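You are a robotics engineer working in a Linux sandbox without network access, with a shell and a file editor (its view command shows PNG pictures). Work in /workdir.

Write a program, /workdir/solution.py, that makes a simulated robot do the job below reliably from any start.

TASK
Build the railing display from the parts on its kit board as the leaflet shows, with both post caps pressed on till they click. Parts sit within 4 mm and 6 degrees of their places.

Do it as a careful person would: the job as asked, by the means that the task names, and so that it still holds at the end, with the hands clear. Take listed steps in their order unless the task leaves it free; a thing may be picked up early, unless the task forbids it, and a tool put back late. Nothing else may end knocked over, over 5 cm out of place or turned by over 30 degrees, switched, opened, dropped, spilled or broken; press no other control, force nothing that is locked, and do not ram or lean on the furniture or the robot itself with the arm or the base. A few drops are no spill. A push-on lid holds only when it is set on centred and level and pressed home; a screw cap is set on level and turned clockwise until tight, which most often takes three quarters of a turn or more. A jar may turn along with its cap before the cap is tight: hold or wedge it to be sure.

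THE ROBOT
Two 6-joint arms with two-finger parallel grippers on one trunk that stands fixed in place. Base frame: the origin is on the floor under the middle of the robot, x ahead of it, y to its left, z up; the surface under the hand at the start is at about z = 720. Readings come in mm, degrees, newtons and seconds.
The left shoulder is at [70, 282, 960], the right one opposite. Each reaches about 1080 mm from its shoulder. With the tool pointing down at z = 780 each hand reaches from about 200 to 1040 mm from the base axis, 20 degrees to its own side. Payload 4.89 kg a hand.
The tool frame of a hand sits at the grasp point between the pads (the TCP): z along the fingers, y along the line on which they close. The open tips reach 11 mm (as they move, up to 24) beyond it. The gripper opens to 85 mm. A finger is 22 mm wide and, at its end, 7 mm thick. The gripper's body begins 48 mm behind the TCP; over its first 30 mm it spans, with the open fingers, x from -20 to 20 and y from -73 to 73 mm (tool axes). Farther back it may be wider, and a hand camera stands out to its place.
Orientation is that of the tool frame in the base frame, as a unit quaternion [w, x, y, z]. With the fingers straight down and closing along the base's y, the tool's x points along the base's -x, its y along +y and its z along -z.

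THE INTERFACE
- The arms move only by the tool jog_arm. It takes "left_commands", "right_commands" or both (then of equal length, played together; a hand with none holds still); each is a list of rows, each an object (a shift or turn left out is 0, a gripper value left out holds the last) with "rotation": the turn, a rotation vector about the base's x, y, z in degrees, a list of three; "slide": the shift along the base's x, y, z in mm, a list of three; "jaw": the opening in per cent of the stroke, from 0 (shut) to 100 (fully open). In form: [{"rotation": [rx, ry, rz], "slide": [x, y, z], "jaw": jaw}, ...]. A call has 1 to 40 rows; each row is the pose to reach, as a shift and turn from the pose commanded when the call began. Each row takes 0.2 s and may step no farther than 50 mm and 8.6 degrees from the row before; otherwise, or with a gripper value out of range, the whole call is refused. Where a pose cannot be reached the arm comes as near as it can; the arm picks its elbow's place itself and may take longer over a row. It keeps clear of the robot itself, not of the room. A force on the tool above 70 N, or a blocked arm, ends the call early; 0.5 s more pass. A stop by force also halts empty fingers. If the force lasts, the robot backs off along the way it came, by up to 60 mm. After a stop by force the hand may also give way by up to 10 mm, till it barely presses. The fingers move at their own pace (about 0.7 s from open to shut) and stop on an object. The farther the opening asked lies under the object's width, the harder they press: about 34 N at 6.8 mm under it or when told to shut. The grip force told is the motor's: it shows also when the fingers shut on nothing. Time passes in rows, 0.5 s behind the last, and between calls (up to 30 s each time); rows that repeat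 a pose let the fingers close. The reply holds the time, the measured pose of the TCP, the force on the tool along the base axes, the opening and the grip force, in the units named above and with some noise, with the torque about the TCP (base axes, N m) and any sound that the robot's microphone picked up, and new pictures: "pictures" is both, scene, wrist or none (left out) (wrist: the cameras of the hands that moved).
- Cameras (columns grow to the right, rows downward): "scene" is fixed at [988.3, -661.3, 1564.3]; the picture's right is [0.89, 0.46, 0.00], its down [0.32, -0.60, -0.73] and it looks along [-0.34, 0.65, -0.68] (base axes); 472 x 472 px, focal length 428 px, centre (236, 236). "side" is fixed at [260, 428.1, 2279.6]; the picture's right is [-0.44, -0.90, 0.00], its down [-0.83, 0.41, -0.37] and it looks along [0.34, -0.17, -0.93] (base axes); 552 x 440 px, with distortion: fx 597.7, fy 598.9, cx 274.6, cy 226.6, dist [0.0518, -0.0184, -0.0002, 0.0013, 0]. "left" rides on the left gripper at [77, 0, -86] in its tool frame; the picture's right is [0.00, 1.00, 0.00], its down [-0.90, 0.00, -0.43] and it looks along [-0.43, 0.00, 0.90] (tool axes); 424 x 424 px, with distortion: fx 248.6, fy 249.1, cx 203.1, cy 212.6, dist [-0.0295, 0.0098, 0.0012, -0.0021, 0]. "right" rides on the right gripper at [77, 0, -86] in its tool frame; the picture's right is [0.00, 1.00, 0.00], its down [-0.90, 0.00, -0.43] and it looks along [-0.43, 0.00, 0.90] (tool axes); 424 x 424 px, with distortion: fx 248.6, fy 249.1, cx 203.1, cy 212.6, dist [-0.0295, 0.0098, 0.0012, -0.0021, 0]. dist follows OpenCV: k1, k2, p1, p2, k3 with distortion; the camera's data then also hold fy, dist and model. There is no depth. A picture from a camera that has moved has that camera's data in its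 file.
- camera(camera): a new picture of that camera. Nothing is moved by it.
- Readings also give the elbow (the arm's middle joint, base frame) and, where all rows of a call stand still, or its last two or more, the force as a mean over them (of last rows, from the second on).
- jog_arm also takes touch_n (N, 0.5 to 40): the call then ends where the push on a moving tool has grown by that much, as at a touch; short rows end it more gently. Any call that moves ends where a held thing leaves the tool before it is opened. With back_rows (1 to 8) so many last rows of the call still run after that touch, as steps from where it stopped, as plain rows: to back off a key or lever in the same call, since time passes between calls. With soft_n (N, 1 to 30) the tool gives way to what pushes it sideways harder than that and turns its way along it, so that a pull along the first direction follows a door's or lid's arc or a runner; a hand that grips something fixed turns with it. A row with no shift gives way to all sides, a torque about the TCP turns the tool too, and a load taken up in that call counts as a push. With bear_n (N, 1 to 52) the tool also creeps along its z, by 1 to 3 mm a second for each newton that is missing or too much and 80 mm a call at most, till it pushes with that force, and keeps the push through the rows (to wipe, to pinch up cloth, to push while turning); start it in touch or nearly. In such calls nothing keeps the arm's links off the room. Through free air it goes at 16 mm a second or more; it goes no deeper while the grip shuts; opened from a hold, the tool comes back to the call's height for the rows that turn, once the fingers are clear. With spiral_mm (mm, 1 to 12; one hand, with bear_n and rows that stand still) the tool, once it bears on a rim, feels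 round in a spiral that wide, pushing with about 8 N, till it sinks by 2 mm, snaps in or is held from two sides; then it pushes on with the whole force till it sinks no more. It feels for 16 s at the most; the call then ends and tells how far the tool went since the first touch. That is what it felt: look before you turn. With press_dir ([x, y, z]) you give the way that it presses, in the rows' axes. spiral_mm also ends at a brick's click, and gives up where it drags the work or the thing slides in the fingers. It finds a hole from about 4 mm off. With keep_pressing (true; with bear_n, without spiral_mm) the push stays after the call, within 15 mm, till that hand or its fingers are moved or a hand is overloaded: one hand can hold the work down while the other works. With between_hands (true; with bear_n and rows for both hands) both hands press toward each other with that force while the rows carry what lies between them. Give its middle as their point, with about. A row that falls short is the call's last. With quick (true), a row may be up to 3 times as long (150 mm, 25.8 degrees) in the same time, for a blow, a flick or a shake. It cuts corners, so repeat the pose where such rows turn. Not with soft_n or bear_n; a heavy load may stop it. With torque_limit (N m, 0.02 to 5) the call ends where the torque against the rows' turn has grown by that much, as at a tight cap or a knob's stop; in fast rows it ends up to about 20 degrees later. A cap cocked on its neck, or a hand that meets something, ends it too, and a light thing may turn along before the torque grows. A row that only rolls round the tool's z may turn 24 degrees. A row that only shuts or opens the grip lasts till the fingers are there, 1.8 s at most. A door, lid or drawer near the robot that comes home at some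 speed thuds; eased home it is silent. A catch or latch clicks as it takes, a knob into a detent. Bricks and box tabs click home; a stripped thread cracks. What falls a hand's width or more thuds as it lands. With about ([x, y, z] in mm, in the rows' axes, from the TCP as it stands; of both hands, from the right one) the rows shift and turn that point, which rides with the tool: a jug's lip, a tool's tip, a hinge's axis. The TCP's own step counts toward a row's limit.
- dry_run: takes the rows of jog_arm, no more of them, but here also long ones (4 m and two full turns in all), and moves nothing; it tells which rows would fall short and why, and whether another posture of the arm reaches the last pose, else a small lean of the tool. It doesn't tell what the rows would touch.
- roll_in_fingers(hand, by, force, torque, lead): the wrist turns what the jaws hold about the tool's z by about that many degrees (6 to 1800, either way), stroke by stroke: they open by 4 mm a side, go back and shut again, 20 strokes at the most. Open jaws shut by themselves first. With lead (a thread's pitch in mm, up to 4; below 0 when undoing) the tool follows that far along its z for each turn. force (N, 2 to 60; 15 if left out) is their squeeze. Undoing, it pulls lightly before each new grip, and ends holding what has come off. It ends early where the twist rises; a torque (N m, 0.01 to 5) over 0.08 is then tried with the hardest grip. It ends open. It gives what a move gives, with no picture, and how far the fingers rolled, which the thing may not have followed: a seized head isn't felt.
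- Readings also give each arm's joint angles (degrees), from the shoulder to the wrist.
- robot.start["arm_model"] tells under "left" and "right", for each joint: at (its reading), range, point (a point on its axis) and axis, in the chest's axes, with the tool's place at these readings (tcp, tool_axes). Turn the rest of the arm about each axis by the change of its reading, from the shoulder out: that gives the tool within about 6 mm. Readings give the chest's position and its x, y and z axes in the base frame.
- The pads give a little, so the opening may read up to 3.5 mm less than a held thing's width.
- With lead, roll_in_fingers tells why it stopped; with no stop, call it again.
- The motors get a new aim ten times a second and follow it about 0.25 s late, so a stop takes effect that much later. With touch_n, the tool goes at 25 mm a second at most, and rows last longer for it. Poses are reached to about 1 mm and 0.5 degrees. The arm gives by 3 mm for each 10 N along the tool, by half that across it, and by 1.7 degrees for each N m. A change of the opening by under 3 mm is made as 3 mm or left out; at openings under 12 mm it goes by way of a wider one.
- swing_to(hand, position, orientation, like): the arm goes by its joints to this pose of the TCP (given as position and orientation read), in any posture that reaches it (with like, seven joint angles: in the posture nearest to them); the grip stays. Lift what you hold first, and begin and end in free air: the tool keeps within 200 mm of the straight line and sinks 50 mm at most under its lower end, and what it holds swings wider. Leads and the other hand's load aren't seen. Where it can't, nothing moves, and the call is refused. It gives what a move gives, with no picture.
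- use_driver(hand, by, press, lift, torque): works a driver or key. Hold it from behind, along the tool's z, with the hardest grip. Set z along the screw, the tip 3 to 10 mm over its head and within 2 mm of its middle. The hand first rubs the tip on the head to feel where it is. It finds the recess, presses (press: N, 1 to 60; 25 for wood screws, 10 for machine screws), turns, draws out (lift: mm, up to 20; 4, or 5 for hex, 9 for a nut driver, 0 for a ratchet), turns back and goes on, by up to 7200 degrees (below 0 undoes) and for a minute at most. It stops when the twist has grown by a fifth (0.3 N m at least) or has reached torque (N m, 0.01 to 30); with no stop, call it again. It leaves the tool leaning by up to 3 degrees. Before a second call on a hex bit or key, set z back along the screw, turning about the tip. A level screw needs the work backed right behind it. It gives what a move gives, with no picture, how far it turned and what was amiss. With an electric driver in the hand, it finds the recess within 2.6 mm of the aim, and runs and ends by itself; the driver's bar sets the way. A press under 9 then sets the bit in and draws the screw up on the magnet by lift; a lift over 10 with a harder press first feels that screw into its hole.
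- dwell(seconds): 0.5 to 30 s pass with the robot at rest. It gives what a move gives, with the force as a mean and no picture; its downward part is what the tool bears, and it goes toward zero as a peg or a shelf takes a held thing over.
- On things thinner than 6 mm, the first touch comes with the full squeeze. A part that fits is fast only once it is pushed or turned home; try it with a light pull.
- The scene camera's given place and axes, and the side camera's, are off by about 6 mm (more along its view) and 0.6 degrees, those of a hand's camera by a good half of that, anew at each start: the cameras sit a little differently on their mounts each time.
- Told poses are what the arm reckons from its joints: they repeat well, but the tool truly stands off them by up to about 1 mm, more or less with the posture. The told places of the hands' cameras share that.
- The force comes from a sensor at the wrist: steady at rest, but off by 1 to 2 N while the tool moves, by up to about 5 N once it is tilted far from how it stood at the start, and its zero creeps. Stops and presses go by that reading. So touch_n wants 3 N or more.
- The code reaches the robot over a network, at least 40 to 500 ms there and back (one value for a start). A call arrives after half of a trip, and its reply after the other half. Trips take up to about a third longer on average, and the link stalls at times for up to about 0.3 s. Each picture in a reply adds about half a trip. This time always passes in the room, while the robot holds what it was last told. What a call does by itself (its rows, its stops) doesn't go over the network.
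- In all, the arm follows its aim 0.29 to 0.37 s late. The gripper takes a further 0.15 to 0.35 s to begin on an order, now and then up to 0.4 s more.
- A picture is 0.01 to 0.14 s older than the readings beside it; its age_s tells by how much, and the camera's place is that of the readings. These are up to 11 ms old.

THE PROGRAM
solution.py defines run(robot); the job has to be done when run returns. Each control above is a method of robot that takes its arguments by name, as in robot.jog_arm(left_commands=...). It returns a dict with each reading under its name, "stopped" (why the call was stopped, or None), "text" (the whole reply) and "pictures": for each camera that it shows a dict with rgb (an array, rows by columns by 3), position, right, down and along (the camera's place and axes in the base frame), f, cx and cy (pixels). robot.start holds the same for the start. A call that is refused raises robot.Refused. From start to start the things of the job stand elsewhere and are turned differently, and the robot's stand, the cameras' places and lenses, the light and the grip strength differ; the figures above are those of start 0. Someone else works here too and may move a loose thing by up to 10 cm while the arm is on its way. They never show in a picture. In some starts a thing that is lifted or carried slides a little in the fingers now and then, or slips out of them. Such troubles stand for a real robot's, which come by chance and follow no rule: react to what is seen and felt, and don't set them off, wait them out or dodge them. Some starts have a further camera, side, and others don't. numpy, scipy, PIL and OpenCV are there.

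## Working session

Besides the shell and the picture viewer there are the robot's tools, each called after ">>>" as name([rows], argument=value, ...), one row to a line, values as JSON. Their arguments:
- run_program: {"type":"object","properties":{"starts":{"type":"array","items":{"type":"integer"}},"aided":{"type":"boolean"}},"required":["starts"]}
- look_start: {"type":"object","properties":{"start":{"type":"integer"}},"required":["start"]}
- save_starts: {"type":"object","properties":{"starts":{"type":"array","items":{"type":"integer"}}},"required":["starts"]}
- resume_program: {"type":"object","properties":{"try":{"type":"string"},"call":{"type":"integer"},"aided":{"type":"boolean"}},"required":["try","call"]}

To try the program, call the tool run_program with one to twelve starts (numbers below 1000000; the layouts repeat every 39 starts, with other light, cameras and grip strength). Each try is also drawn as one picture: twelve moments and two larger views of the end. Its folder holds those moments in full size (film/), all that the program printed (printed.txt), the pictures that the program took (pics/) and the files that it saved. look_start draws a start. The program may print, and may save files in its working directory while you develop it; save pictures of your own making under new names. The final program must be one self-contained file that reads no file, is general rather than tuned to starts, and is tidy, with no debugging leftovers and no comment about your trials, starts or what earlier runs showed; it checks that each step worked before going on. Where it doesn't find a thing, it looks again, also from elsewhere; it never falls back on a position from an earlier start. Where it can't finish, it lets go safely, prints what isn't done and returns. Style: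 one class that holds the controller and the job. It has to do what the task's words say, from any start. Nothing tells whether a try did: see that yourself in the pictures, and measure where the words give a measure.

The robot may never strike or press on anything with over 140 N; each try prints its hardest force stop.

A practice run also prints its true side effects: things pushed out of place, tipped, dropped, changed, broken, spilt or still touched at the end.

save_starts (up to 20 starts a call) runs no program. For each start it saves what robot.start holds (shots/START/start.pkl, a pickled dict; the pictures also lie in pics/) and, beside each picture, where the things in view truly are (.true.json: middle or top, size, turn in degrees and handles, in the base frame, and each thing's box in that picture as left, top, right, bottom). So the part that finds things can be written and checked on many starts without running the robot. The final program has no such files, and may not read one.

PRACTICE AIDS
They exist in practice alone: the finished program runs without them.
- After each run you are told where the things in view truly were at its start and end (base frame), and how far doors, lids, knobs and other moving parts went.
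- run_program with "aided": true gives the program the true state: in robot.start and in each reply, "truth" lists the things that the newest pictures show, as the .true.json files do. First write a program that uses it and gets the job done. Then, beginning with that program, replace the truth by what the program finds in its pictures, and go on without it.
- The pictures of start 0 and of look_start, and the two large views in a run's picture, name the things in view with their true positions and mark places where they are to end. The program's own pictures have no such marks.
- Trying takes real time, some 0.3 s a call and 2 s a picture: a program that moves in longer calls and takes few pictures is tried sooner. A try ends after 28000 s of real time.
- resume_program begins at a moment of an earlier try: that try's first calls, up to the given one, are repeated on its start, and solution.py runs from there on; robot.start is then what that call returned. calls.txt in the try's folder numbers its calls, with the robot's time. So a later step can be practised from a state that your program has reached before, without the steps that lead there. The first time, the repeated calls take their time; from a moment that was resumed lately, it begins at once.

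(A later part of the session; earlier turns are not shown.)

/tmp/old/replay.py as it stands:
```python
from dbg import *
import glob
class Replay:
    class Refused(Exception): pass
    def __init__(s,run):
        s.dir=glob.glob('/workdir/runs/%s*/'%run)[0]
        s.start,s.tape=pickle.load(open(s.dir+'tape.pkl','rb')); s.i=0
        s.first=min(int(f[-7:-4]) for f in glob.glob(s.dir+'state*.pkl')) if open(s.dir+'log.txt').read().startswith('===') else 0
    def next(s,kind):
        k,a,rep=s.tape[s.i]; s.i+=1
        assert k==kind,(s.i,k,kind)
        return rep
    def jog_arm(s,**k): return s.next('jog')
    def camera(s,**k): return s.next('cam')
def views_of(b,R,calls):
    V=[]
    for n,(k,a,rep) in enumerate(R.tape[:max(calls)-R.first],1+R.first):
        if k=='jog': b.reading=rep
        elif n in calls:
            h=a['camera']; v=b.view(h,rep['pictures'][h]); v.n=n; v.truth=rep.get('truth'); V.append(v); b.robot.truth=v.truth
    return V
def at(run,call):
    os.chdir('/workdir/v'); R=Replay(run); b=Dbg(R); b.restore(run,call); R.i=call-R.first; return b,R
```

```bash
cd /workdir && sed -n 420,790p src/f_job.py
```

```text
                           and self.can_take(thing, around))
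        return thing.handy

    def next_pick(self, step):
        """What to take next: a part that must be moved early, the step's part, or one that hems that in."""
        place = placed(seat(step, self.site), step.shape.solids)
        wanted = ([thing for thing in self.loose(step.shape) if gaps(solids_of([thing]), place).min() < 3]
                  or self.loose(step.shape))
        rest = [thing for thing in self.loose() if thing.shape is not step.shape and thing.shape is not LEAFLET]
        for things, aim in [([thing], None) for thing in rest if not self.is_handy(thing)] + [(wanted, step)]:
            choice = self.choose_pick(things, aim)
            if choice:
                return choice
        for thing in rest:
            if thing.moves < 2 and any(self.can_take(part, self.scenery(part, thing)) for part in wanted):
                choice = gaps(solids_of([thing]), solids_of(wanted), 90).min() < 90 and self.choose_pick([thing])
                if choice:
                    return choice
        return None

    def rate_grip(self, hand, ways, flips=False):
        """How well the load can be taken along the ways as it is held."""
        thing, frame = self.load[hand], inverse(self.grip[hand])
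        grasp = Record(frames=frame[None], contacts=frame[None, :3, 3], spreads=np.array([9.0]))
        return grasp_costs(hand, thing.shape, grasp, ways, self.scenery(thing), flips, HELD_SLACK)

    def can_carry(self, hand, way, slack=0.0):
        thing = self.load[hand]
        return way_costs(hand, thing.shape, inverse(self.grip[hand])[None], way, self.scenery(thing), slack)[0] < np.inf

    # ------------------------------------------------------------------------ handling

    def pick(self, thing, hand, grasp):
        """Takes a part, after a last look at it, and lifts it."""
        narrow, wide = jaw_widths(thing.shape, grasp)
        back = pose((0, 0, -BACK_OFF))
        self.park(OTHER[hand])
        self.set_jaw(hand, wide)
        self.travel(hand, thing.pose @ grasp @ back)
        self.review([self.view(hand)], thing)
        if self.lost:
            raise Setback(f"the {self.lost[0].shape.name} is no longer where it was")
        tool = thing.pose @ grasp
        self.slide(hand, tool @ pose((0, 0, -BACK_OFF + 15)))
        if self.slide(hand, tool, 5, touch_n=6):
            if norm(twist_between(self.tool(hand), tool)[:3]) > 3:
                self.slide(hand, tool @ back)
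                self.forget(thing)
                raise Setback(f"the fingers met something on their way to the {thing.shape.name}")
            grasp = grasp @ pose((0, 0, -3))
            self.slide(hand, thing.pose @ grasp)
        self.set_jaw(hand, 0)
        if not -4.5 < self.opening(hand) - narrow < 3:
            self.set_jaw(hand, wide)
            self.slide(hand, tool @ back)
            self.forget(thing)
            raise Setback(f"the fingers missed the {thing.shape.name}")
        self.load[hand], self.grip[hand], thing.holder, thing.tries = thing, inverse(grasp), hand, 0
        self.lift(hand)
        self.measure_grip(hand, [self.view(hand)])

    def lift(self, hand):
        """Lifts the load free; near the table's edge it is drawn inward as it rises, where there is room."""
        thing, around = self.load[hand], self.scenery(self.load[hand])
        spot = apply(inverse(self.site), middle_of(thing))[:2]
        inward = self.site[:3, :2] @ np.clip(np.clip(spot, TABLE_LOW + 110, TABLE_HIGH - 110) - spot, -50, 50)
        slant = pose(np.outer((0, 0.2, 0.5, 1), inward + 45 * UP)) @ thing.pose
        free = gaps(placed(slant[1:], thing.shape.solids), around).min() > 5 and self.can_carry(hand, slant)
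        thing.way_out = way_out(thing, around)
        self.carry(hand, (slant if free else thing.way_out)[-1], 10)

    def carry(self, hand, frame, step=20, **options):
        """Moves the load straight to a pose."""
        path = straight(self.load[hand].pose, frame, step)
        return self.play(hand, path @ inverse(self.grip[hand]), **options)

    def release(self, hand):
        thing = self.load[hand]
        self.load[hand] = thing.holder = None
        self.set_jaw(hand, jaw_widths(thing.shape, inverse(self.grip[hand]))[1])
        self.slide(hand, self.tool(hand) @ pose((0, 0, -BACK_OFF)), 12)

    def relabel(self, hand, twin):
        """Swaps the load's axes for an equal set, so that it has to go to the way's poses themselves."""
        self.grip[hand] = self.grip[hand] @ inverse(twin)
        self.load[hand].pose = self.tool(hand) @ self.grip[hand]

    def set_down(self, hand):
        """Puts the load where it is best taken from later; failing that, anywhere, back where it was, or askew."""
        thing = self.load[hand]
        self.park(OTHER[hand])
        places = self.stage_values(thing)
        level = [*map(lifted, places.frames), thing.way_out]
        askew = [lifted(as_it_hangs(thing, frame)) for frame in places.frames]
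        for ways, totals in ((level, np.r_[np.minimum(places.values, 100), 200]), (askew, np.zeros(len(askew)))):
            ratings = [self.rate_grip(hand, [pose(rise * UP) @ way for rise in (0, 5, 10)]) for way in ways]
            totals += [rating.costs[0] + 4 * rating.way[0] + self.setbacks * self.random.random() for rating in ratings]
            if np.isfinite(totals).any():
                break
        else:
            raise Setback(f"there is no place to set the {thing.shape.name} down")
        frame, above = ways[totals.argmin()]
        self.relabel(hand, ratings[totals.argmin()].twin[0])
        self.travel(hand, above @ inverse(self.grip[hand]))
        self.measure_grip(hand, [self.view(hand)])
        if misfit(thing, above) > FAR_OFF:
            raise Setback(f"the {thing.shape.name} isn't held as was thought")
        self.aim(hand, above)
        self.carry(hand, pose(-6 * UP) @ frame, 2, touch_n=4)
        if thing.pose[2, 3] - frame[2, 3] > 15 + 4 * self.setbacks:
            self.carry(hand, above)
            raise Setback(f"the {thing.shape.name} met something as it was set down")
        self.release(hand)
        thing.pose, thing.handy, thing.moves = frame, True, thing.moves + 1
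        if ways is askew:
            self.forget(thing)
        self.review([self.view(hand)], thing)
        if thing.moves > 3:
            raise Setback(f"the {thing.shape.name} keeps needing another grasp")

    def aim(self, hand, frame):
        """Corrects the load's pose till the readings show it there."""
        for _ in range(3):
            error = twist_between(self.load[hand].pose, frame)
            if norm(error[:2]) < 0.3 and abs(error[2]) < 1 and norm(error[3:]) < 0.15:
                break
            self.carry(hand, frame, 5)

    def lower(self, hand, step, end):
        """Lowers the load by touch, feeling round where it catches; tells how far above the end it stays."""
        axis, near = end[:3, 2], 2.5 if step.shape is BALUSTER else SEATED

        def height():
            return (self.load[hand].pose[:3, 3] - end[:3, 3]) @ axis

        for feel in (True, True, True, False):
            depths, length = [1.8], height() + 1.5
            while depths[-1] < length:
                depths.append(min(depths[-1] + (4.5 if 12 < depths[-1] < length - 10 else 1.8), length))
            self.play(hand, pose(-np.outer(depths, axis)) @ self.tool(hand), touch_n=step.push, soft_n=3)
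            if feel and height() > near:
                self.jog(hand, [{}] * 3, bear_n=step.push, spiral_mm=3, press_dir=(-axis).tolist())
            if height() < SEATED:
                break
        return height()

    def watch(self, hand, way):
        """Brings the other hand to where its camera sees the load meet its place; tells if it got there."""
        model = self.load[hand].shape
        tools = way @ inverse(self.grip[hand])
        tools = np.concatenate([tools, tools[:1] @ pose((0, 0, -BACK_OFF))])
        swept = np.concatenate([solids.reshape(-1, 16) for solids in (
            placed(tools, self.gripper(hand)), link_solids(hand, solve_arm(hand, tools)[0]), placed(way, model.solids))])
        points = np.concatenate([corners(model, way[1], 0), corners(model, way[0], 0.5)])
        own_ray = points.mean(0) - apply(tools[1], CAMERA_PLACE)
        return self.look_at(OTHER[hand], points, 130 + 0.6 * model.size.max(), [own_ray, -own_ray], padded(swept, ARM_GAP))

    def insert(self, hand, step, way):
        """Takes the load along its way into its place, and back out again if it doesn't go in."""
        thing, higher = self.load[hand], [*way, np.add(way[-1], (0, SAG, 0))]
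        if self.can_carry(hand, way_poses(step, self.site, higher), HELD_SLACK):
            way = higher
        self.travel(hand, way_poses(step, self.site, way)[-1] @ inverse(self.grip[hand]))
        cameras = HANDS if self.watch(hand, way_poses(step, self.site, way)) else [hand]
        passed, self.clicked = [], False
        try:
            for stop in range(len(way) - 1, 0, -1):
                if passed and self.carry(hand, way_poses(step, self.site, way)[stop], 4.5, touch_n=14):
                    raise Setback("it met something on its way in")
                self.measure_grip(hand, [self.view(camera) for camera in cameras])
                frames = way_poses(step, self.site, way)
                if misfit(thing, frames[stop]) > FAR_OFF or not self.can_carry(hand, frames[:stop + 1], 2.0):
                    raise Setback("it has shifted in the fingers")
                self.aim(hand, frames[stop])
                passed.append(self.tool(hand))
            left = self.lower(hand, step, frames[0])
            if left > SEATED + self.setbacks:
                if step.inside and self.setbacks and abs(left - step.inside.shape.size[2]) < 4:
                    step.inside.thing.seated, step.inside.thing = False, None
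                raise Setback(f"it stuck {left:.1f} mm above its place")
        except Setback:
            for tool in passed[::-1] if self.load[hand] else []:
                self.slide(hand, tool, 6)
            raise
        if step.shape is CAP:
            self.bear_down(hand, 24)
        self.release(hand)
        thing.pose = seat(step, self.site)
        if step.shape is CAP and not self.clicked:
            self.press(hand, thing)
        self.inspect(step, thing, [self.view(camera) for camera in cameras])

    def bear_down(self, hand, force, shift=np.zeros(3)):
        """Pushes straight down with a force, and keeps the push up through a shift."""
        shares = np.linspace(0, 1, 8 + int(norm(shift) / 6))
        self.jog(hand, [{"slide": (share * shift).tolist()} for share in shares], bear_n=force, press_dir=[0, 0, -1])

    def fingertip_plan(self, hand, thing, shift=np.zeros(3)):
        """The cost and the pose of the best way to put the shut fingers on a part and move on by a shift."""
        low, high = bounds(solids_of([thing], "shade"))
        tops = np.c_[(low + high)[:, :2] / 2, high[:, 2]][high[:, 2] > high[:, 2].max() - 2]
        tools, fingers = np.concatenate([fingertip_poses(top) for top in tops]), gripper_solids(0, 0)
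        costs = (angle_between(tools[:, :3, 2], -UP) + np.abs(solve_arm(hand, tools)[0] - self.joints(hand)).max(1) / 2
                 + 50 * (clearance(hand, tools, fingers, self.other_arm(hand), CLOSE_MARGINS) < 0))
        for offset in (0 * UP, HOVER * UP, shift):
            room = solve_arm(hand, pose(offset) @ tools)[1]
            spare = clearance(hand, pose(offset) @ tools, fingers, self.scenery(thing), CLOSE_MARGINS)
            costs += np.where(np.minimum(room, spare) > 0, 20 / (1 + np.abs(room)), np.inf)
        return costs.min(), tools[costs.argmin()]

    def touch_down(self, hand, tool):
        self.set_jaw(hand, 0)
        self.travel(hand, pose(HOVER * UP) @ tool)
        self.slide(hand, pose(-4 * UP) @ tool, 2.5, touch_n=5)

    def lift_off(self, hand):
        above = pose(HOVER * UP) @ self.tool(hand)
        for _ in range(2):      # the first move only takes the strain off the arm
            self.slide(hand, above, 8)

    def press(self, hand, cap):
        """Presses on the middle of a cap with shut fingers till it clicks."""
        cost, tool = self.fingertip_plan(hand, cap)
        if cost == np.inf:
            raise Setback("the fingers can't get at its top")
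        self.touch_down(hand, tool)
        for force in (40, 52, 52):
            self.bear_down(hand, force)
            if self.clicked:
                break
        self.lift_off(hand)
        self.set_jaw(hand, STROKE)

    def drag(self, thing):
        """Slides a part that no hand can take to where one can, with the shut fingers on its top."""
        around, onward, plans = self.scenery(thing), self.stage_values(thing).onward, []
        for shift in slides(thing, self.site, around):
            moved = make_thing(thing.shape, pose(shift) @ thing.pose)
            ease = np.min(onward + [self.pick_costs(moved, hand, around).costs for hand in HANDS])
            for hand in HANDS if ease < np.inf else ():
                cost, tool = self.fingertip_plan(hand, thing, shift)
                plans.append((cost + 100 * ease + norm(shift) / 4 + 20 * self.random.random(), hand, tool, shift))
        cost, hand, tool, shift = min(plans, key=lambda plan: plan[0], default=[np.inf] * 4)
        if cost == np.inf:
            raise Setback("no hand can take it where it lies")
        self.park(OTHER[hand])
        self.touch_down(hand, tool)
        self.bear_down(hand, 6, shift)
        self.lift_off(hand)
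        thing.pose = pose(shift) @ thing.pose
        self.forget(thing)
        raise Setback("it had to be slid out from where it lay")

    def inspect(self, step, thing, views):
        """Counts a step as done if the pictures show its part in its place; looks from elsewhere if they don't."""
        goal = seat(step, self.site)
        for hand in (*HANDS, None):
            raised = pose(np.outer((0, 8, 16, 24), UP)) @ goal
            thing.pose = best_fit(views, step.shape, raised, self.others(thing), AS_SEEN, FINE).pose
            self.measure(views, thing, free_pose(thing, AS_SEEN))
            shown = merit(thing) > TRUSTED and thing.seen > 20
            if not hand or shown and misfit(thing, goal) < IN_PLACE:
                break
            self.set_jaw(hand, STROKE)
            views += filter(None, [self.look_at(hand, corners(step.shape, goal), 220, [view.told[:3, 2] for view in views])])
        if step.shape is CAP and self.clicked:
            thing.pose = goal
        elif not shown:
            self.forget(thing)
            raise Setback("it isn't to be seen in its place")
        elif misfit(thing, goal) > IN_PLACE:
            raise Setback("it sits askew")
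        elif step.shape is CAP and not self.setbacks:
            raise Setback("it didn't click")
        elif step.shape is CAP:
            self.doubts.append("a cap sits on its post, but was not heard to click")
        thing.seated, step.thing = True, thing

    # ------------------------------------------------------------------------ the whole job

    def advance(self, step):
        """Moves one part: into the step's place, or to where it waits for a better grasp or a later step."""
        if not self.busy_hand():
            if self.setbacks in (3, 6):
                self.search_table()
            if self.lost or self.lacks(step.shape):
                self.find_missing()
                for thing in self.loose(step.shape):
                    if step.shape is not CAP and misfit(thing, seat(step, self.site)) < IN_PLACE:
                        thing.seated, step.thing = True, thing
                        return
            if not self.loose(step.shape):
                self.setbacks += SETBACKS // 2
                raise Setback("it is nowhere to be seen")
            choice = self.next_pick(step)
            if not choice:
                self.drag(self.random.choice(self.loose(step.shape)))
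            self.pick(*choice)
        hand = self.busy_hand()
        thing = self.load[hand]
        rating = thing.shape is step.shape and thing.tries < 3 and self.rate_grip(hand, self.ways(step), True)
        if rating and rating.costs[0] < np.inf:
            thing.tries += 1
            self.relabel(hand, rating.twin[0])
            self.insert(hand, step, step.ways[rating.way[0]])
        else:
            self.set_down(hand)

    def build(self):
        """Takes the steps in their order, till all are done or one has failed too often."""
        self.take_stock()
        for _ in range(ROUNDS):
            step = self.due()
            if not step or self.setbacks >= SETBACKS:
                break
            try:
                self.advance(step)
            except Setback as trouble:
                print(f"{step.shape.name}: {trouble}; trying again")
                self.setbacks += 1
            if step.thing:
                self.setbacks = 0

    def check_display(self):
        """A last look at the whole display, for parts that have left their places since they were put in."""
        done = [step for step in self.steps if step.thing]
        points = apply(self.site, ring(20, POST_Y, 150))
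        views = []
        for hand in HANDS:
            self.park(OTHER[hand])
            views += filter(None, [self.look_at(hand, points, 400, [view.told[:3, 2] for view in views])])
        for step in done:
            check = best_fit(views, step.shape, [step.thing.pose], self.others(step.thing), AS_SEEN, FINE)
            if check.seen > 50 and (check.support < 0.35 or misfit(check, self.site @ step.goal) > 1.5 * IN_PLACE):
                self.doubts.append(f"a {step.shape.name} no longer shows in its place")

    def let_go(self):
        """Sets down what a hand still holds; where there is no free place, on what is below it."""
        for _ in range(3):
            with suppress(Setback):
                if self.busy_hand():
                    self.set_down(self.busy_hand())
        hand = self.busy_hand()
        if hand:
            depth = self.load[hand].pose[2, 3] - TABLE_Z + self.load[hand].shape.size.max()
            self.slide(hand, pose(-depth * UP) @ self.tool(hand), 5, touch_n=5)
            self.release(hand)

    def clear_hands(self):
        for hand in HANDS:
            self.park(hand)

    def run(self):
        """Does the job, clears the hands away and tells what isn't done."""
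        for stage in (self.build, self.let_go, self.check_display, self.clear_hands):
            try:
                stage()
            except Exception as trouble:
                print(f"{stage.__name__} was broken off: {trouble}")
            if not self.base:
                break
        left = Counter(step.shape.name for step in self.steps if not step.thing)
        undone = [f"{count} x {name} not put in" for name, count in left.items()] + self.doubts
        print("Not done: " + "; ".join(undone) if undone else "The railing display is built and both caps have clicked.")


def run(robot):
    RailingBuilder(robot).run()
```

```bash
cd /workdir && cat src/e_plan.py
```

```text
from d_search import *  # BUILD


# ---------------------------------------------------------------------------- planning

# The room that fingers, finger links, palm, camera, wrist and arm links must have.
CLOSE_MARGINS = np.array([1.8] * 2 + [3] * 4 + [4, 4, 6, 6, 8] + [12] * 5)
TRAVEL_MARGINS = np.array([14] * 11 + [18] * 5)
BACK_OFF, FINGER_PLAY = 70.0, 12.0

# Where the pads may lie on a part: the half length and the height range of the pinched faces,
# then the places along them and up them at which the pads are tried.
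ALONG_RAILS = (-100, -70, -35, 0, 35, 70, 100)
GRIP_FACES = {
    "collar": (37, (0, 18), (-27, -14, 0, 14, 27), (10, 14, 17)),
    "sleeve": (28, (0, 220), (-14, 0, 14), (14, 80, 110, 140, 200, 208)),
    "support": (3, (0, 45), (-4, 0, 4), (10, 16, 22, 29, 35)),
    "bottom rail": (140, (0, 30), ALONG_RAILS, (10, 15, 20, 24)),
    "guide rail": (140, (0, 22), ALONG_RAILS, (13, 17, 23)),
    "baluster": (3, (0, 146), (-4, 0, 4), (2, 5, 8, 30, 73, 116, 138, 141, 144)),
    "hand rail": (119, (0, 23), ALONG_RAILS, (9, 13, 17, 23)),
    "cap": (30, (10, 20.5), (-14, 0, 14), (12, 15, 18))}
# The same for a part that lies on its side and is pinched by its top and bottom; heights count from its middle.
SIDEWAYS_FACES = {"support": (10, (-10, 10), (-4, 0, 4), (0, 4)),
                  "bottom rail": (140, (-15, 15), (-35, 0, 35), (0, 5, 9)),
                  "guide rail": (140, (-15, 15), (-35, 0, 35), (0, 5, 9)),
                  "hand rail": (119, (16, 24), (-35, 0, 35), (14, 18))}


def jaw_widths(model, grasps):
    """A part's width between the pads in each grasp, and the opening with which the fingers pass it."""
    narrow = np.where(np.abs(grasps[..., 2, 1]) > 0.7, model.size[2], model.size[1])
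    return narrow, np.minimum(narrow + FINGER_PLAY, STROKE)


def grippers(narrow, wide):
    """The gripper's solids for each of many pairs of openings."""
    pairs, which = np.unique(np.c_[narrow, wide], axis=0, return_inverse=True)
    return np.reshape([gripper_solids(*pair) for pair in pairs], (-1, 11, 16))[which.ravel()]


@lru_cache(maxsize=None)
def grasps_of(name):
    """Poses of the tool in a part's axes, each with its cost and the middle and spread of its contact."""
    model, rows = MODELS[name], []
    sides = [(side, GRIP_FACES[name]) for side in pose(turn=rot("z", [0, 90] if model is SLEEVE else [0]))]
    if name in SIDEWAYS_FACES:
        sides.append((pose(model.middle, rot("x", 90)), SIDEWAYS_FACES[name]))
    for side, (half, (low, high), alongs, heights) in sides:
        tip = fingertip(jaw_widths(model, side)[0])
        pad = np.array([(x, 0, tip - z) for x in range(-10, 11, 2) for z in range(1, 37, 2)], float)
        for along, height, pitch, roll in product(alongs, heights, range(0, 360, 15), (0, 180)):
            frame = pose((along, 0, height), rot("y", pitch) @ DOWN @ rot("z", roll)) @ pose((0, 0, 9 - tip))
            contact = apply(frame, pad)
            contact = contact[(np.abs(contact[:, 0]) < half) & (contact[:, 2] > low) & (contact[:, 2] < high)]
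            if len(contact) >= (14 if half < 5 else 28):
                spread = np.sqrt(contact.var(0).sum())
                rows.append((side @ frame, apply(side, contact.mean(0)), spread, 8 / spread + abs(along) / (2 * half + 30)))
    frames, contacts, spreads, costs = map(np.array, zip(*rows))
    gripper = grippers(*jaw_widths(model, frames))
    gripper[:, :2, 13] -= 0.6
    margins = np.r_[0, 0, CLOSE_MARGINS[2:11]]
    fits = np.all([(gaps(placed(frames @ pose((0, 0, -back)), gripper), model.solids) > margins).all(1)
                   for back in (0, 20, 45)], 0)
    return Record(frames=frames[fits], contacts=contacts[fits], spreads=spreads[fits], costs=costs[fits])


def clearance(hand, tools, gripper, obstacles, margins):
    """By how much the arm keeps its margins at each pose of the tool."""
    bodies = np.concatenate([placed(tools, gripper), link_solids(hand, solve_arm(hand, tools)[0])], 1)
    return (gaps(bodies, obstacles, margins.max() + 8) - margins).min(1)


def way_costs(hand, model, frames, way, obstacles, slack):
    """What it costs the arm to move a part along a way; the fingers shut or open at its first pose."""
    narrow, wide = jaw_widths(model, frames)
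    stops = [way[0], *(frame for start, end in zip(way, way[1:]) for frame in straight(start, end, 35))]
    checks = [(stop, 0, (narrow, narrow)) for stop in stops[:0:-1]]
    checks = [(way[0], 0, (narrow, wide)), *checks, *((way[0], share * BACK_OFF, (wide, wide)) for share in (0.3, 1))]
    first, room = solve_arm(hand, way[0] @ frames)
    alive = np.nonzero(room > -4 * slack)[0]
    for stop, back, _ in checks[1:]:
        joints, more = solve_arm(hand, stop @ frames[alive] @ pose((0, 0, -back)))
        room[alive] = np.where(np.abs(joints - first[alive]).max(1) < 90, np.minimum(room[alive], more), -90)
        alive = alive[room[alive] > -4 * slack]
    spare = np.full(len(frames), 8.0)
    for stop, back, (least, most) in checks:
        tools, gripper = stop @ frames[alive] @ pose((0, 0, -back)), grippers(least[alive], most[alive])
        spare[alive] = np.minimum(spare[alive], clearance(hand, tools, gripper, obstacles, CLOSE_MARGINS))
        alive = alive[spare[alive] > -slack]
    costs = np.full(len(frames), np.inf)
    costs[alive] = (2 / (1.5 + spare[alive]) + 8 / (4 + np.maximum(room[alive], 0))
                    + 0.4 * (1 + frames[alive, :3, 2] @ way[0][2, :3]))
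    return costs


def grasp_costs(hand, model, grasps, ways, obstacles, flips=False, slack=0.0):
    """For each grasp the least cost over the ways and the part's equal turns, with that way and turn.

    A part is stood on its head only where flips are allowed, and then unwillingly.
    """
    twins = model.symmetry[(model.symmetry[:, 2, 2] > 0) | flips]
    frames = (twins[:, None] @ grasps.frames).reshape(-1, 4, 4)
    arms = np.einsum("tij,nj->tni", twins[:, :3, :3], model.middle - grasps.contacts).reshape(-1, 3)
    costs = []
    for way in ways:
        sag = np.abs(np.sum(np.cross(arms, way[0][2, :3]) * frames[:, :3, 1], 1)).reshape(len(twins), -1)
        costs.append(way_costs(hand, model, frames, way, obstacles, slack).reshape(len(twins), -1)
                     + sag * model.size.max() / (2500 * grasps.spreads) + 1.5 * (twins[:, 2, 2:3] < 0)
                     + 0.04 * way[0][2, 3] - 0.04 * min(other[0][2, 3] for other in ways))
    costs = np.concatenate(costs)
    way, twin = np.divmod(costs.argmin(0), len(twins))
    return Record(costs=costs.min(0), way=way, twin=twins[twin])


def lifted(frame):
    """The way straight up from a pose."""
    return np.array([frame, pose(45 * UP) @ frame])


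def way_out(thing, obstacles):
    """The way straight up from where a part is, far enough to free it from what is round it."""
    frames = pose(np.outer((45, 85, 125, 165), UP)) @ thing.pose
    free = gaps(placed(frames, thing.shape.solids), obstacles, 10).min(1) > 5
    return np.array([thing.pose, frames[free.argmax()]])


def stages(thing, site, obstacles):
    """Poses in which a part can wait on flat ground within reach: the freest in each stretch of the table.

    A part that has rolled over may be put on its edge or end, half way to being righted.
    """
    model, stands = thing.shape, [np.eye(3)]
    if model is SLEEVE:
        stands += [rot("x", 180), rot("x", 90), rot("x", -90), rot("y", -90)]
    elif model is BALUSTER:
        stands = [rot("x", 90)]
    elif thing.pose[2, 2] < 0.5:
        stands.append(rot("y", 90))
    grid = flat_grid((-200, -540), (100, 540))[::3, ::4].reshape(-1, 3)
    tall, frames = obstacles[bounds(obstacles)[1][:, 2] > site[2, 3] + 1], []
    for stand in stands:
        for heading in rot("z", np.arange(0, 360 / min(len(model.symmetry), 4) if stand[2, 2] > 0.5 else 360, 30)):
            stance = resting(model, heading @ stand, 0)
            box = grid[:, None] + 1.1 * np.concatenate([corners(model, stance, share) for share in (0, 1)])
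            levels = ground_level(box)
            flat = (np.ptp(levels, axis=1) == 0) & (box[..., 0] > TABLE_LOW[0] + 15).all(1)
            spots = grid[flat] + levels[flat, :1] * UP
            body = placed(site @ pose(spots) @ stance, model.solids)
            room = gaps(body, tall, 60).min(1)
            risk = exposure(site, apply(site, spots + apply(stance, model.middle)))
            merits = np.where(room > 16, room - 2 * risk - 0.1 * spots[:, 0] - 0.02 * np.abs(spots[:, 1]), -np.inf)
            stretch = np.digitize(spots[:, 1], (-220, 220))
            for number in np.unique(stretch[merits > -np.inf]):
                frames.append(site @ pose(spots[np.where(stretch == number, merits, -np.inf).argmax()]) @ stance)
    return frames


def as_it_hangs(thing, frame):
    """The pose in which a part, turned as it is now, meets the ground at the place of another pose."""
    points = apply(frame, thing.shape.points)
    return pose((*points.mean(0)[:2], 0)) @ resting(thing.shape, thing.pose[:3, :3], points[:, 2].min())


def slides(thing, site, obstacles):
    """Shifts by which a part can be slid over the ground without meeting anything or nearing the table's edge."""
    shifts = np.concatenate([length * rot("z", np.arange(0, 360, 30))[:, :, 0] for length in (30, 60, 100, 150)])
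    room = gaps(placed(pose(np.linspace(shifts / 4, shifts, 6) + 4 * UP) @ thing.pose, thing.shape.solids), obstacles)
    ends = apply(inverse(site), middle_of(thing) + shifts)[:, :2]
    return shifts[(room.min((0, 2)) > 0) & ((ends > TABLE_LOW + 35) & (ends < TABLE_HIGH - 35)).all(1)]


def joint_path(hand, start, end, step=25.0):
    """Joint angles on the straight way between two postures, about step mm of the tool apart."""
    coarse = tool_pose(hand, np.linspace(start, end, 9))
    length = norm(np.diff(coarse[:, :3, 3], axis=0), axis=1).sum() + 2.0 * np.abs(end - start)[3:].max()
    return np.linspace(start, end, int(length / step) + 2)


def eased_rows(hand, start, end):
    """Tool poses between two postures, slow at both ends and within the limits of a row."""
    for count in range(2, 400):
        share = np.linspace(0, 1, count + 1)
        tools = tool_pose(hand, start + np.outer(share - 0.11 * np.sin(2 * np.pi * share), end - start))
        turn = Rotation.from_matrix(tools[1:, :3, :3] @ np.swapaxes(tools[:-1, :3, :3], 1, 2)).magnitude()
        if norm(np.diff(tools[:, :3, 3], axis=0), axis=1).max() < 42 and np.degrees(turn.max()) < 7.6:
            break
    return tools[1:]


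def detours(hand, start, end):
    """Postures through which a way may lead: above its ends, low between them, and drawn back toward the shoulder."""
    tools = tool_pose(hand, np.linspace(start, end, 6))
    backed = tools[[0, -1]] @ pose((0, 0, -90))
    tools[:, :3, 3] = np.linspace(tools[0, :3, 3], tools[-1, :3, 3], 6)
    level = tools.copy()
    level[:, 2, 3] = tools[:, 2, 3].min()
    tools = np.concatenate([level, tools[[tools[:, 2, 3].argmax()]]])
    home = unit((np.diag(MIRROR[hand])[:3] * SHOULDER - tools[:, :3, 3]) * (1, 1, 0))
    shifted = [pose(up * UP + back * home) @ tools for up, back in product((25, 80, 145, 215, 280), (0, 90, 200))]
    postures, room = solve_arm(hand, np.concatenate(shifted + [backed]))
    return postures[room > 0]


def exposure(site, places):
    """How much harm a fall from these places could do: it grows with the height and toward the table's edges."""
    x, y, height = apply(inverse(site), places).T
    inside = np.minimum(x - TABLE_LOW[0], TABLE_HIGH[1] - np.abs(y))
    return 1 + np.abs(height) / 60 + 30 * np.exp(-np.maximum(inside, -20) / (20 + 0.4 * np.abs(height)))


def plan_travel(hand, start, end, gripper, groups, site):
    """Postures that lead from start to end clear of several groups of obstacles, or None.

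    The gripper's solids may be followed by those of its load, which is then kept low and over
    the table.  Next to both ends, where the arm may have less room, the room only has to grow.
    The best way through a net of postures is checked leg by leg; blocked legs are struck out,
    and the net grows as needed.
    """
    margins = np.r_[TRAVEL_MARGINS[:11], np.full(len(gripper) - 11, 12), TRAVEL_MARGINS[11:]]

    def room_at(joints):
        tools = tool_pose(hand, joints)
        bodies = np.concatenate([placed(tools, gripper), link_solids(hand, joints)], 1)
        return tools[:, :3, 3], np.hstack([gaps(bodies, group, margins.max()) - margins for group in groups])

    ends, end_room = room_at(np.array([start, end]))

    def clear(joints):
        places, room = room_at(joints)
        growth = np.interp(norm(places - ends[:, None], axis=2), (0, 30, 90, 1090), (0, 3, 8, 158))
        needed = (end_room[:, None] - 1 + growth[..., None]).min(0)
        return (room >= np.minimum(needed, 0) - 1e-6).all(1)

    random, checked = np.random.default_rng(0), {}
    nodes, more = np.array([start, end]), detours(hand, start, end)
    for spread in (8, 15, 25, 25):
        nodes = np.concatenate([nodes, more[clear(more)]])
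        steps = np.abs(nodes[:, None] - nodes) * (1, 1, 1, 0.6, 0.6, 0.4)
        lengths = norm(steps, axis=2) ** 1.1 + 15
        if len(gripper) > 11:
            harm = exposure(site, unpack(placed(tool_pose(hand, nodes), gripper[11:]))[1].mean(1))
            lengths = (lengths - 10) * (harm + harm[:, None])
        for _ in range(400):
            for leg in [leg for leg, free in checked.items() if not free]:
                lengths[leg] = lengths[leg[::-1]] = 0
            before, route = dijkstra(lengths, indices=1, return_predecessors=True)[1], [0]
            while route[-1] > 1 or route == [0]:
                route.append(before[route[-1]])
            if route[-1] < 0:
                break
            for leg in map(tuple, np.sort(list(zip(route, route[1:])))):
                if leg not in checked:
                    checked[leg] = clear(joint_path(hand, *nodes[list(leg)], 12)).all()
                if not checked[leg]:
                    break
            else:
                return nodes[route]
        pairs = nodes[random.integers(len(nodes), size=(2, 60))]
        more = pairs[0] + (pairs[1] - pairs[0]) * random.random((60, 1)) ** 3 + random.normal(0, spread, (60, 6))
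        more = more[joint_room(more) > 0]
    return None


def tool_turns(pitches):
    return np.array([rot("z", heading) @ rot("y", -pitch) @ DOWN for heading in range(0, 360, 15) for pitch in pitches])


def fingertip_poses(point):
    """Tool poses in which the lowest part of the shut fingers rests on the point."""
    turn = tool_turns(range(-45, 46, 15))
    tips = np.outer(-9 * np.sign(turn[:, 2, 0].round(3)), (1, 0, 0)) + fingertip(0) * UP
    return pose(point - np.einsum("nij,nj->ni", turn, tips), turn)


def viewpoints(target, distances):
    """Tool poses whose camera has the target well in view, with the cameras' places."""
    turn = tool_turns(range(-90, 61, 15))
    ray = turn @ rot("y", 11 - CAMERA_SLANT)[:, 2]
    eyes = np.concatenate([target - distance * ray for distance in distances])
    turn = np.tile(turn, (len(distances), 1, 1))
    return pose(eyes - turn @ CAMERA_PLACE, turn), eyes


# ---------------------------------------------------------------------------- the leaflet


def building_steps():
    """The steps in their order.

    Each has the part's place in site axes, ways to it from the last pose backward (as forward
    shift, rise and turn), points on earlier parts that it has to meet, the force with which it
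    is lowered and, for a sleeve, the collar that it goes into.
    """
    steps = []

    def add(model, place, turn, ways, meets=(), push=9.0, inside=None):
        goal = pose(place, rot("z", turn))
        steps.append(Record(shape=model, goal=goal, ways=ways, meets=meets, push=push, inside=inside, thing=None))
        return steps[-1]

    sides = (POST_Y, -POST_Y)
    collars = [add(COLLAR, (0, y, PLATE), 0, [[(0, rise, 0), (0, rise + 6, 0), (0, 120, 0)] for rise in (0, 3)], push=5.0) for y in sides]
    sleeves = [add(SLEEVE, (0, y, PLATE), -90 * np.sign(y), [[(0, 0, 0), (0, 118, 0)]], inside=collar)
               for y, collar in zip(sides, collars)]
    add(SUPPORT, (0, 0, PLATE), 0, [[(0, 0, 0), (0, 24, 0)]])
    rails = []
    for model, z in ((BOTTOM_RAIL, 73), (GUIDE_RAIL, 203)):
        swings = [[(0, 0, 0), (0, 22, 0), (0, 22, turn), (-110, 35, turn)] for turn in (24, -24)]
        rails.append(add(model, (0, 0, z), 90, swings, [(sleeve, (37, 0, z - PLATE), 1) for sleeve in sleeves]))
    for y in HOLES[::-1]:
        add(BALUSTER, (0, y, 78), 0, [[(0, rise, 0), (0, 154, 0)] for rise in (14, 18, 22)], [(rail, (y, 0, 22), 1) for rail in rails], 6.0)
    add(HAND_RAIL, (0, 0, 213), 90, [[(0, 0, 0), (0, 31, 0)]],
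        [(sleeve, (28, 0, 215), (0, 1, 0)) for sleeve in sleeves] + [(rails[1], (x, 0, 22), (1, 0, 1)) for x in (119, -119)])
    for y, sleeve in zip(sides, sleeves):
        add(CAP, (0, y, 238), 0, [[(0, 6, 0), (0, 20, 0)]], [(sleeve, corner, 1) for corner in ring(25, 25, 220)], 5.0)
    return steps


def seat(step, site):
    """Where a step's part belongs, given where the parts that it meets have come to sit."""
    goal = site @ step.goal
    slopes, misses = [np.diag([0.01] * 3 + [0.05] * 3)], [np.zeros(6)]
    for earlier, point, weight in filter(lambda meeting: meeting[0].thing, step.meets):
        planned = apply(site @ earlier.goal, point)
        weight = np.broadcast_to(weight, 3)
        slopes.append(weight[:, None] * np.c_[np.eye(3), np.radians(np.cross(planned - goal[:3, 3], np.eye(3)))])
        misses.append(weight * (apply(earlier.thing.pose, point) - planned))
    return nudge(goal, np.linalg.lstsq(np.vstack(slopes), np.concatenate(misses), rcond=None)[0], goal[:3, 3])


def way_poses(step, site, way):
    goal = seat(step, site)
    return np.array([nudge(goal, np.r_[site[:3, 0] * ahead + goal[:3, 2] * rise, turn * UP], goal[:3, 3])
                     for ahead, rise, turn in way])


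def misfit(thing, goal):
    """How far a part's edges are from where they belong, given that its equal turns don't count."""
    points = thing.shape.points
    return min(norm(apply(twin, points) - apply(goal, points), axis=1).max() for twin in thing.pose @ thing.shape.symmetry)


def corners(model, frame, share=1.0):
    """The corners of a part's box at a share of its height."""
    return apply(frame, ring(*model.size[:2] / 2, share * model.size[2]))
```

```bash
cd /workdir && cat dev/dbg.py sub.py dev/replay.py; diff -r src src_030b && echo same
```

```text
"""Development wrapper: logs, saves state."""
import os
os.environ.setdefault('OMP_NUM_THREADS','1'); os.environ.setdefault('OPENBLAS_NUM_THREADS','1')
import sys,time,pickle,traceback; sys.path[:0]=['/workdir','/workdir/src','/workdir/dev']
import f_job
from f_job import *
cv2.setNumThreads(1)
np.set_printoptions(precision=1,suppress=True,linewidth=200)
NM={'black post cap':'cap','bracketed post sleeve':'sleeve','cedar hand rail':'hand rail','silver guide rail':'guide rail','white bottom rail':'bottom rail','white rail support':'support','white trim collar':'collar','black baluster':'baluster'}
def log(*a):
    with open('log.txt','a') as f: print(*a,file=f)
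def _print(*a):
    log('PRINT',*a); print(*a)
    if 'broken off' in str(a[0]): log(traceback.format_exc())
f_job.print=_print
class Tap:
    def __init__(s,r): s.r=r; s.start=r.start; s.Refused=r.Refused; s.n=0; s.truth=r.start.get('truth'); s.pics=[]; s.tape=[]
    def __getattr__(s,n): return getattr(s.r,n)
    def jog_arm(s,**k):
        rep=s.r.jog_arm(**k); s.n+=1; h='left' if 'left_commands' in k else 'right'; s.tape.append(('jog',k,{a:b for a,b in rep.items() if a!='truth'}))
        o={a:b for a,b in k.items() if 'commands' not in a}; rows=k[h+'_commands']
        extra=[l for l in rep['text'].split('\n') if not l.startswith(('left_','right_','t:','chest','left joints','right joints'))]
        log('   #%d t%.0f %s n%d %s%s p%s f%s w%.1f'%(s.n,rep['t'],h[0],len(rows),' '.join(a[:-2].strip('_')+str(b) for a,b in o.items() if a!='press_dir'),' jaw%.0f'%(rows[0]['jaw']*.85) if 'jaw' in rows[0] else '',np.array(rep[h+'_position']),np.array(rep[h+'_force']),rep[h+'_grip_width']),(rep['stopped'] or '').split('; the commanded')[0].replace('the force on the tool changed by as much as was asked','TOUCH'),' | '.join(l for l in extra if l not in (rep['stopped'] or '') and not l.startswith('stopped'))[:300])
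        return rep
    def camera(s,**k):
        rep=s.r.camera(**k); s.n+=1; s.truth=rep.get('truth'); s.tape.append(('cam',k,rep)); return rep
class Dbg(RailingBuilder):
    def __init__(s,r): super().__init__(Tap(r)); s.t0=time.time(); s.c0=time.process_time(); s.k=0
    def terr(s,th):
        T=[t for t in s.robot.truth or [] if NM.get(t['name'])==th.shape.name]
        if not T: return ''
        c=apply(th.pose,th.shape.middle+([9,0,0] if th.shape is SLEEVE else 0)); t=min(T,key=lambda t:norm(c-t['centre']))
        return 'vs truth %s yaw %.1f/%d tilt %.1f/%d'%(c-t['centre'],np.degrees(np.arctan2(th.pose[1,0],th.pose[0,0])),t['yaw'],angle_between(th.pose[:3,2],UP),t['tilt'])
    def desc(s,th): return '%s at %s sup %.2f tint %.2f seen %d %s'%(th.shape.name,apply(inverse(s.site),middle_of(th)),th.support,th.tint,th.seen,s.terr(th))
    def view(s,camera,picture=None):
        picture=picture or s.robot.camera(camera=camera)['pictures'][camera]
        v=super().view(camera,picture); v.rgb=picture['rgb']; v.n=s.robot.n; return v
    def overlay(s,views,tag):
        ims=[]
        if not views: return
        for v in views:
            im=np.ascontiguousarray(cv2.resize((255*(v.rgb[:424,:424]/255.)**.75).astype(np.uint8),None,fx=1.5,fy=1.5,interpolation=cv2.INTER_CUBIC))
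            for _,t,e in edge_pairs([v],s.others(),[]):
                for p in (project(v,camera_pose(v),apply(t.pose,t.shape.points[e.index]))[0]+.5)*1.5: im[int(p[1]),int(p[0])]=(0,255,0) if not t.holder else (255,0,255)
            ims.append(im)
        while len(ims)>3 and len(ims)%3: ims.append(ims[0]*0)
        im=np.vstack([np.hstack(ims[j:j+3]) for j in range(0,len(ims),3)])
        cv2.imwrite('o%03d_%s.jpg'%(s.robot.n,tag),im[...,::-1],[1,92])
    def calibrate(s,views,reaches):
        super().calibrate(views,reaches)
        log('calib base',s.site[:3,3],'%.2f'%s.base.support,[twist_between(np.eye(4),s.mounts[h].pose) for h in HANDS])
    def search(s,views,*a,**k):
        n=len(s.things); super().search(views,*a,**k)
        for th in s.things[n:]: log('  found',s.desc(th))
        log('  missing',[m.name for m in s.missing()],'cpu %.0f'%(time.process_time()-s.c0)); s.overlay(views,'search')
    def measure(s,views,thing,belief):
        P=thing.pose; super().measure(views,thing,belief)
        log(' measure #%d'%s.robot.n,s.desc(thing),'drift',*[twist_between(np.eye(4),v.drift,v.told[:3,3])[:3] for v in views]); s.overlay(views,thing.shape.name.split()[0])
    def measure_grip(s,hand,views):
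        g=s.grip[hand]; super().measure_grip(hand,views); log(' grip change',twist_between(g,s.grip[hand],apply(inverse(g),(0,0,8))))
    def review(s,views,*a):
        P={id(t):t.pose for t in s.loose()}; L=s.loose(); n=len(s.lost); super().review(views,*a); gone=s.lost[n:]
        log(' review',[(t.shape.name[:3],twist_between(P[id(t)],t.pose,t.shape.middle)) for t in L if t.pose is not P[id(t)] and norm(twist_between(P[id(t)],t.pose,t.shape.middle))>1.2],'GONE' if gone else '',[t.shape.name for t in gone])
        if gone: s.overlay(views,'gone')
    def pick(s,thing,hand,grasp):
        log('PICK',hand,s.desc(thing),'grasp',grasp[:3,3],'z',(thing.pose@grasp)[:3,2],'x',(thing.pose@grasp)[:3,0]); super().pick(thing,hand,grasp)
    def drag(s,th): log('DRAG',s.desc(th)); super().drag(th)
    def set_down(s,*a): log('SETDOWN'); super().set_down(*a)
    def advance(s,step):
        log('=== STEP',step.shape.name,step.goal[:3,3],'call',s.robot.n,'real %.0f cpu %.0f'%(time.time()-s.t0,time.process_time()-s.c0)); s.save(); super().advance(step)
    def take_stock(s):
        if not s.base: super().take_stock()
    def save(s):
        class P(pickle.Pickler):
            def persistent_id(_,o): return o.name if isinstance(o,Record) and hasattr(o,'symmetry') else None
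        with open('state%03d.pkl'%s.robot.n,'wb') as f: P(f).dump({k:v for k,v in vars(s).items() if k not in('robot','t0','c0','reading','overlay')}|{'reading':{k:v for k,v in s.reading.items() if k not in('pictures','truth')}})
    def restore(s,run,call):
        import glob
        class U(pickle.Unpickler):
            def persistent_load(_,n): return MODELS[n]
        vars(s).update(U(open(sorted(glob.glob('/workdir/runs/%s*/state%03d.pkl'%(run,call)))[0],'rb')).load()); s.robot.n=call
        for t in s.things: vars(t).setdefault('handy',False); vars(t).setdefault('moves',0); vars(t).setdefault('tries',0); vars(t).setdefault('way_out',lifted(t.pose))
        old=s.steps; s.steps=building_steps()
        for a,b in zip(old,s.steps): b.thing=a.thing
    def inspect(s,step,thing,views):
        try: super().inspect(step,thing,views)
        finally: log(' inspect',step.shape.name,'misfit %.1f'%misfit(thing,seat(step,s.site)),twist_between(seat(step,s.site),thing.pose,thing.shape.middle)[:3],'views',len(views))
    def route(s,hand,*a):
        t0=time.process_time(); r=super().route(hand,*a); dt=time.process_time()-t0
        if r is None or dt>1.5: log('  route',hand,None if r is None else len(r),'cpu %.1f'%dt)
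        return r
def resumed(run,call):
    def fn(b):
        b.restore(run,call); b.run()
    return fn
def go(robot,fn=None):
    b=Dbg(robot)
    try: (fn or Dbg.run)(b)
    except Exception as e: print('FAIL',repr(e) if isinstance(e,Setback) else traceback.format_exc()[-400:]); log(traceback.format_exc())
    log('END real %.0f cpu %.0f'%(time.time()-b.t0,time.process_time()-b.c0))
    pickle.dump((robot.start,b.robot.tape),open('tape.pkl','wb'))
def level_look(b,y,hand='left',name='lv'):
    c=apply(b.site,(0,y,248)); turn=np.array([rot('z',h)@rot('y',-p)@DOWN@rot('z',r) for h in range(-90,91,15) for p in range(45,125,5) for r in (0,180,90,-90)])
    ray=turn@rot('y',-CAMERA_SLANT-8)[:,2]; eyes=c-175*ray; tools=pose(eyes-turn@CAMERA_PLACE,turn)
    J,room=solve_arm(hand,tools); ok=(room>3)&(np.abs(eyes[:,2]-c[2])<9)
    ok[ok]=clearance(hand,tools[ok],b.gripper(hand),b.obstacles(hand),TRAVEL_MARGINS)>0
    for i in sorted(np.nonzero(ok)[0],key=lambda i:abs(ray[i,1])+abs(ray[i,2])*5):
        r=b.route(hand,tools[i])
        if r is not None: break
    b.follow(hand,r); v=b.view(hand); p=project(v,camera_pose(v),c[None])[0][0].astype(int)
    im=np.pad(v.rgb,((80,80),(80,80),(0,0)))[p[1]:p[1]+160,p[0]:p[0]+160]; cv2.imwrite('%s.png'%name,cv2.resize((255*(im/255.)**.6).astype(np.uint8),None,fx=4,fy=4,interpolation=cv2.INTER_CUBIC)[...,::-1])
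class Mis(Dbg):
    """drops parts on purpose, tilted, to exercise the recovery"""
    todo=['collar','sleeve','support','bottom rail','guide rail','baluster','hand rail','cap']
    tilt=(55,130); zone=((-120,-430),(80,430)); high=(10,60)
    def pick(s,thing,hand,grasp):
        super().pick(thing,hand,grasp)
        if thing.shape.name not in s.todo: return
        s.todo=list(s.todo); s.todo.remove(thing.shape.name); m=thing.shape
        rng=np.random.default_rng(int(abs(s.robot.start['right_position'][0])*100)+s.robot.n); tried=0
        for _ in range(20000):
            R=rot('z',rng.uniform(0,360))@rot('x',rng.choice([-1,1])*rng.uniform(*s.tilt))@rot('z',rng.uniform(-15,15) if m.size[0]>100 else rng.uniform(0,360))
            fr=s.site@pose((*rng.uniform(*s.zone),rng.uniform(*s.high)))@resting(m,R,0); tool=fr@inverse(s.grip[hand])
            if solve_arm(hand,tool)[1]<5: continue
            if gaps(placed(fr,m.solids),s.scenery(thing)).min()<9 or gaps(placed(pose((0,0,s.site[2,3]+25-apply(fr,m.middle)[2]))@fr,m.solids),solids_of(s.others(thing)[1:]),40).min()<15: continue
            if clearance(hand,tool[None],gripper_solids(85,85),s.obstacles(hand),TRAVEL_MARGINS)[0]<0: continue
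            r=s.route(hand,tool); tried+=1
            if r is not None or tried>5: break
        else: r=None
        if r is None: log('NO DROP',m.name); return
        s.follow(hand,r); log('DROP',s.desc(thing)); s.load[hand]=thing.holder=None; s.forget(thing); s.set_jaw(hand,85); s.slide(hand,s.tool(hand)@pose((0,0,-40)))
        raise Setback('dropped on purpose')
def mis(robot,fn=None,**k):
    global Dbg
    for a,b in k.items(): setattr(Mis,a,b)
    keep=Dbg; Dbg=Mis
    try: go(robot,fn or keep.run)
    finally: Dbg=keep
def sub(f,a,b):
    f={'a':'src/a_geometry.py','b':'src/b_parts.py','c':'src/c_vision.py','d':'src/d_search.py','e':'src/e_plan.py','f':'src/f_job.py'}.get(f,f); f='/workdir/'+f
    t=open(f).read(); assert t.count(a)>=1,(f,a); open(f,'w').write(t.replace(a,b))
def between(f,a,b,new):
    f='/workdir/'+{'a':'src/a_geometry.py','b':'src/b_parts.py','c':'src/c_vision.py','d':'src/d_search.py','e':'src/e_plan.py','f':'src/f_job.py'}.get(f,f)
    t=open(f).read(); i=t.index(a); j=t.index(b,i) if b else len(t); open(f,'w').write(t[:i]+new+t[j:])
from dbg import *
import glob
class Replay:
    class Refused(Exception): pass
    def __init__(s,run):
        s.dir=sorted(glob.glob('/workdir/runs/%s*/'%run))[0]
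        s.start,s.tape=pickle.load(open(s.dir+'tape.pkl','rb')); s.i=0
        s.first=min(int(f[-7:-4]) for f in glob.glob(s.dir+'state*.pkl')) if open(s.dir+'log.txt').read().startswith('===') else 0
    def next(s,kind):
        k,a,rep=s.tape[s.i]; s.i+=1
        assert k==kind,(s.i,k,kind)
        return rep
    def jog_arm(s,**k): return s.next('jog')
    def camera(s,**k): return s.next('cam')
def views_of(b,R,calls):
    V=[]
    for n,(k,a,rep) in enumerate(R.tape[:max(calls)-R.first],1+R.first):
        if k=='jog': b.reading=rep
        elif n in calls:
            h=a['camera']; v=b.view(h,rep['pictures'][h]); v.n=n; v.truth=rep.get('truth'); V.append(v); b.robot.truth=v.truth
    return V
def at(run,call):
    os.chdir('/workdir/v'); R=Replay(run); b=Dbg(R); b.restore(run,call); R.i=call-R.first; return b,R
Binary files src/__pycache__/c_vision.cpython-313.pyc and src_030b/__pycache__/c_vision.cpython-313.pyc differ
Binary files src/__pycache__/e_plan.cpython-313.pyc and src_030b/__pycache__/e_plan.cpython-313.pyc differ
Binary files src/__pycache__/f_job.cpython-313.pyc and src_030b/__pycache__/f_job.cpython-313.pyc differ
diff -r src/c_vision.py src_030b/c_vision.py
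251,252c251
<     Fits that show few edges set no standard.  The first one starts with a lead, and in doubt a
<     part is taken to be the right way up.
---
>     The first one starts with a lead, and in doubt a part is taken to be the right way up.
254,255c253
<     most = max(rival.seen * merit(rival) for rival in rivals)
<     par = 0.72 * max(merit(rival) for rival in rivals if rival.seen * merit(rival) >= 0.5 * most)
---
>     par = 0.72 * max(map(merit, rivals))
diff -r src/e_plan.py src_030b/e_plan.py
23,25c23,24
< # The same for a part that lies on its side and is pinched by its top and bottom; heights count from its middle.
< SIDEWAYS_FACES = {"support": (10, (-10, 10), (-4, 0, 4), (0, 4)),
<                   "bottom rail": (140, (-15, 15), (-35, 0, 35), (0, 5, 9)),
---
> # The same for a rail that lies on its side and is pinched by its top and bottom; heights count from its middle.
> SIDEWAYS_FACES = {"bottom rail": (140, (-15, 15), (-35, 0, 35), (0, 5, 9)),
131c130
<     A part that has rolled over may be put on its edge or end, half way to being righted.
---
>     A cap or a rail that has rolled over may be stood on its edge or end, half way to being righted.
138c137
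<     elif thing.pose[2, 2] < 0.5:
---
>     elif thing.pose[2, 2] < 0.5 and model is not SUPPORT:
157,162d155
< 
< 
< def as_it_hangs(thing, frame):
<     """The pose in which a part, turned as it is now, meets the ground at the place of another pose."""
<     points = apply(frame, thing.shape.points)
<     return pose((*points.mean(0)[:2], 0)) @ resting(thing.shape, thing.pose[:3, :3], points[:, 2].min())
diff -r src/f_job.py src_030b/f_job.py
331,332c331
<         tip = fingertip(self.opening(hand))
<         between_pads = placed(tool, block((-10, -STROKE / 2, tip - 37), (10, STROKE / 2, tip))[None])
---
>         pads = apply(tool, 8 * UP)
335c334
<             return free_pose(item, sigma, tool[:3, :3], apply(inverse(item.pose) @ tool, 8 * UP))
---
>             return free_pose(item, sigma, tool[:3, :3], apply(inverse(item.pose), pads))
340d338
<             rival.support *= gaps(solids_of([rival]), between_pads).min() < 0
351c349
<         best = likeliest([held, slid]) if merit(slid) > merit(held) + 0.08 else held
---
>         best = slid if merit(slid) > merit(held) + 0.08 else held
508c506
<         """Puts the load where it is best taken from later; failing that, anywhere, back where it was, or askew."""
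---
>         """Puts the load where it is best taken from later or, failing that, on any free place or back where it was."""
512,519c510,514
<         level = [*map(lifted, places.frames), thing.way_out]
<         askew = [lifted(as_it_hangs(thing, frame)) for frame in places.frames]
<         for ways, totals in ((level, np.r_[np.minimum(places.values, 100), 200]), (askew, np.zeros(len(askew)))):
<             ratings = [self.rate_grip(hand, [pose(rise * UP) @ way for rise in (0, 5, 10)]) for way in ways]
<             totals += [rating.costs[0] + 4 * rating.way[0] + self.setbacks * self.random.random() for rating in ratings]
<             if np.isfinite(totals).any():
<                 break
<         else:
---
>         ways = [lifted(frame) for frame in places.frames] + [thing.way_out]
>         ratings = [self.rate_grip(hand, [pose(rise * UP) @ way for rise in (0, 5, 10)]) for way in ways]
>         totals = np.r_[np.minimum(places.values, 100), 200] + [rating.costs[0] + 4 * rating.way[0] for rating in ratings]
>         totals += self.setbacks * self.random.random(len(totals))
>         if not np.isfinite(totals).any():
529c524
<         if thing.pose[2, 3] - frame[2, 3] > 15 + 4 * self.setbacks:
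---
>         if thing.pose[2, 3] - frame[2, 3] > 15:
534,535d528
<         if ways is askew:
<             self.forget(thing)
```

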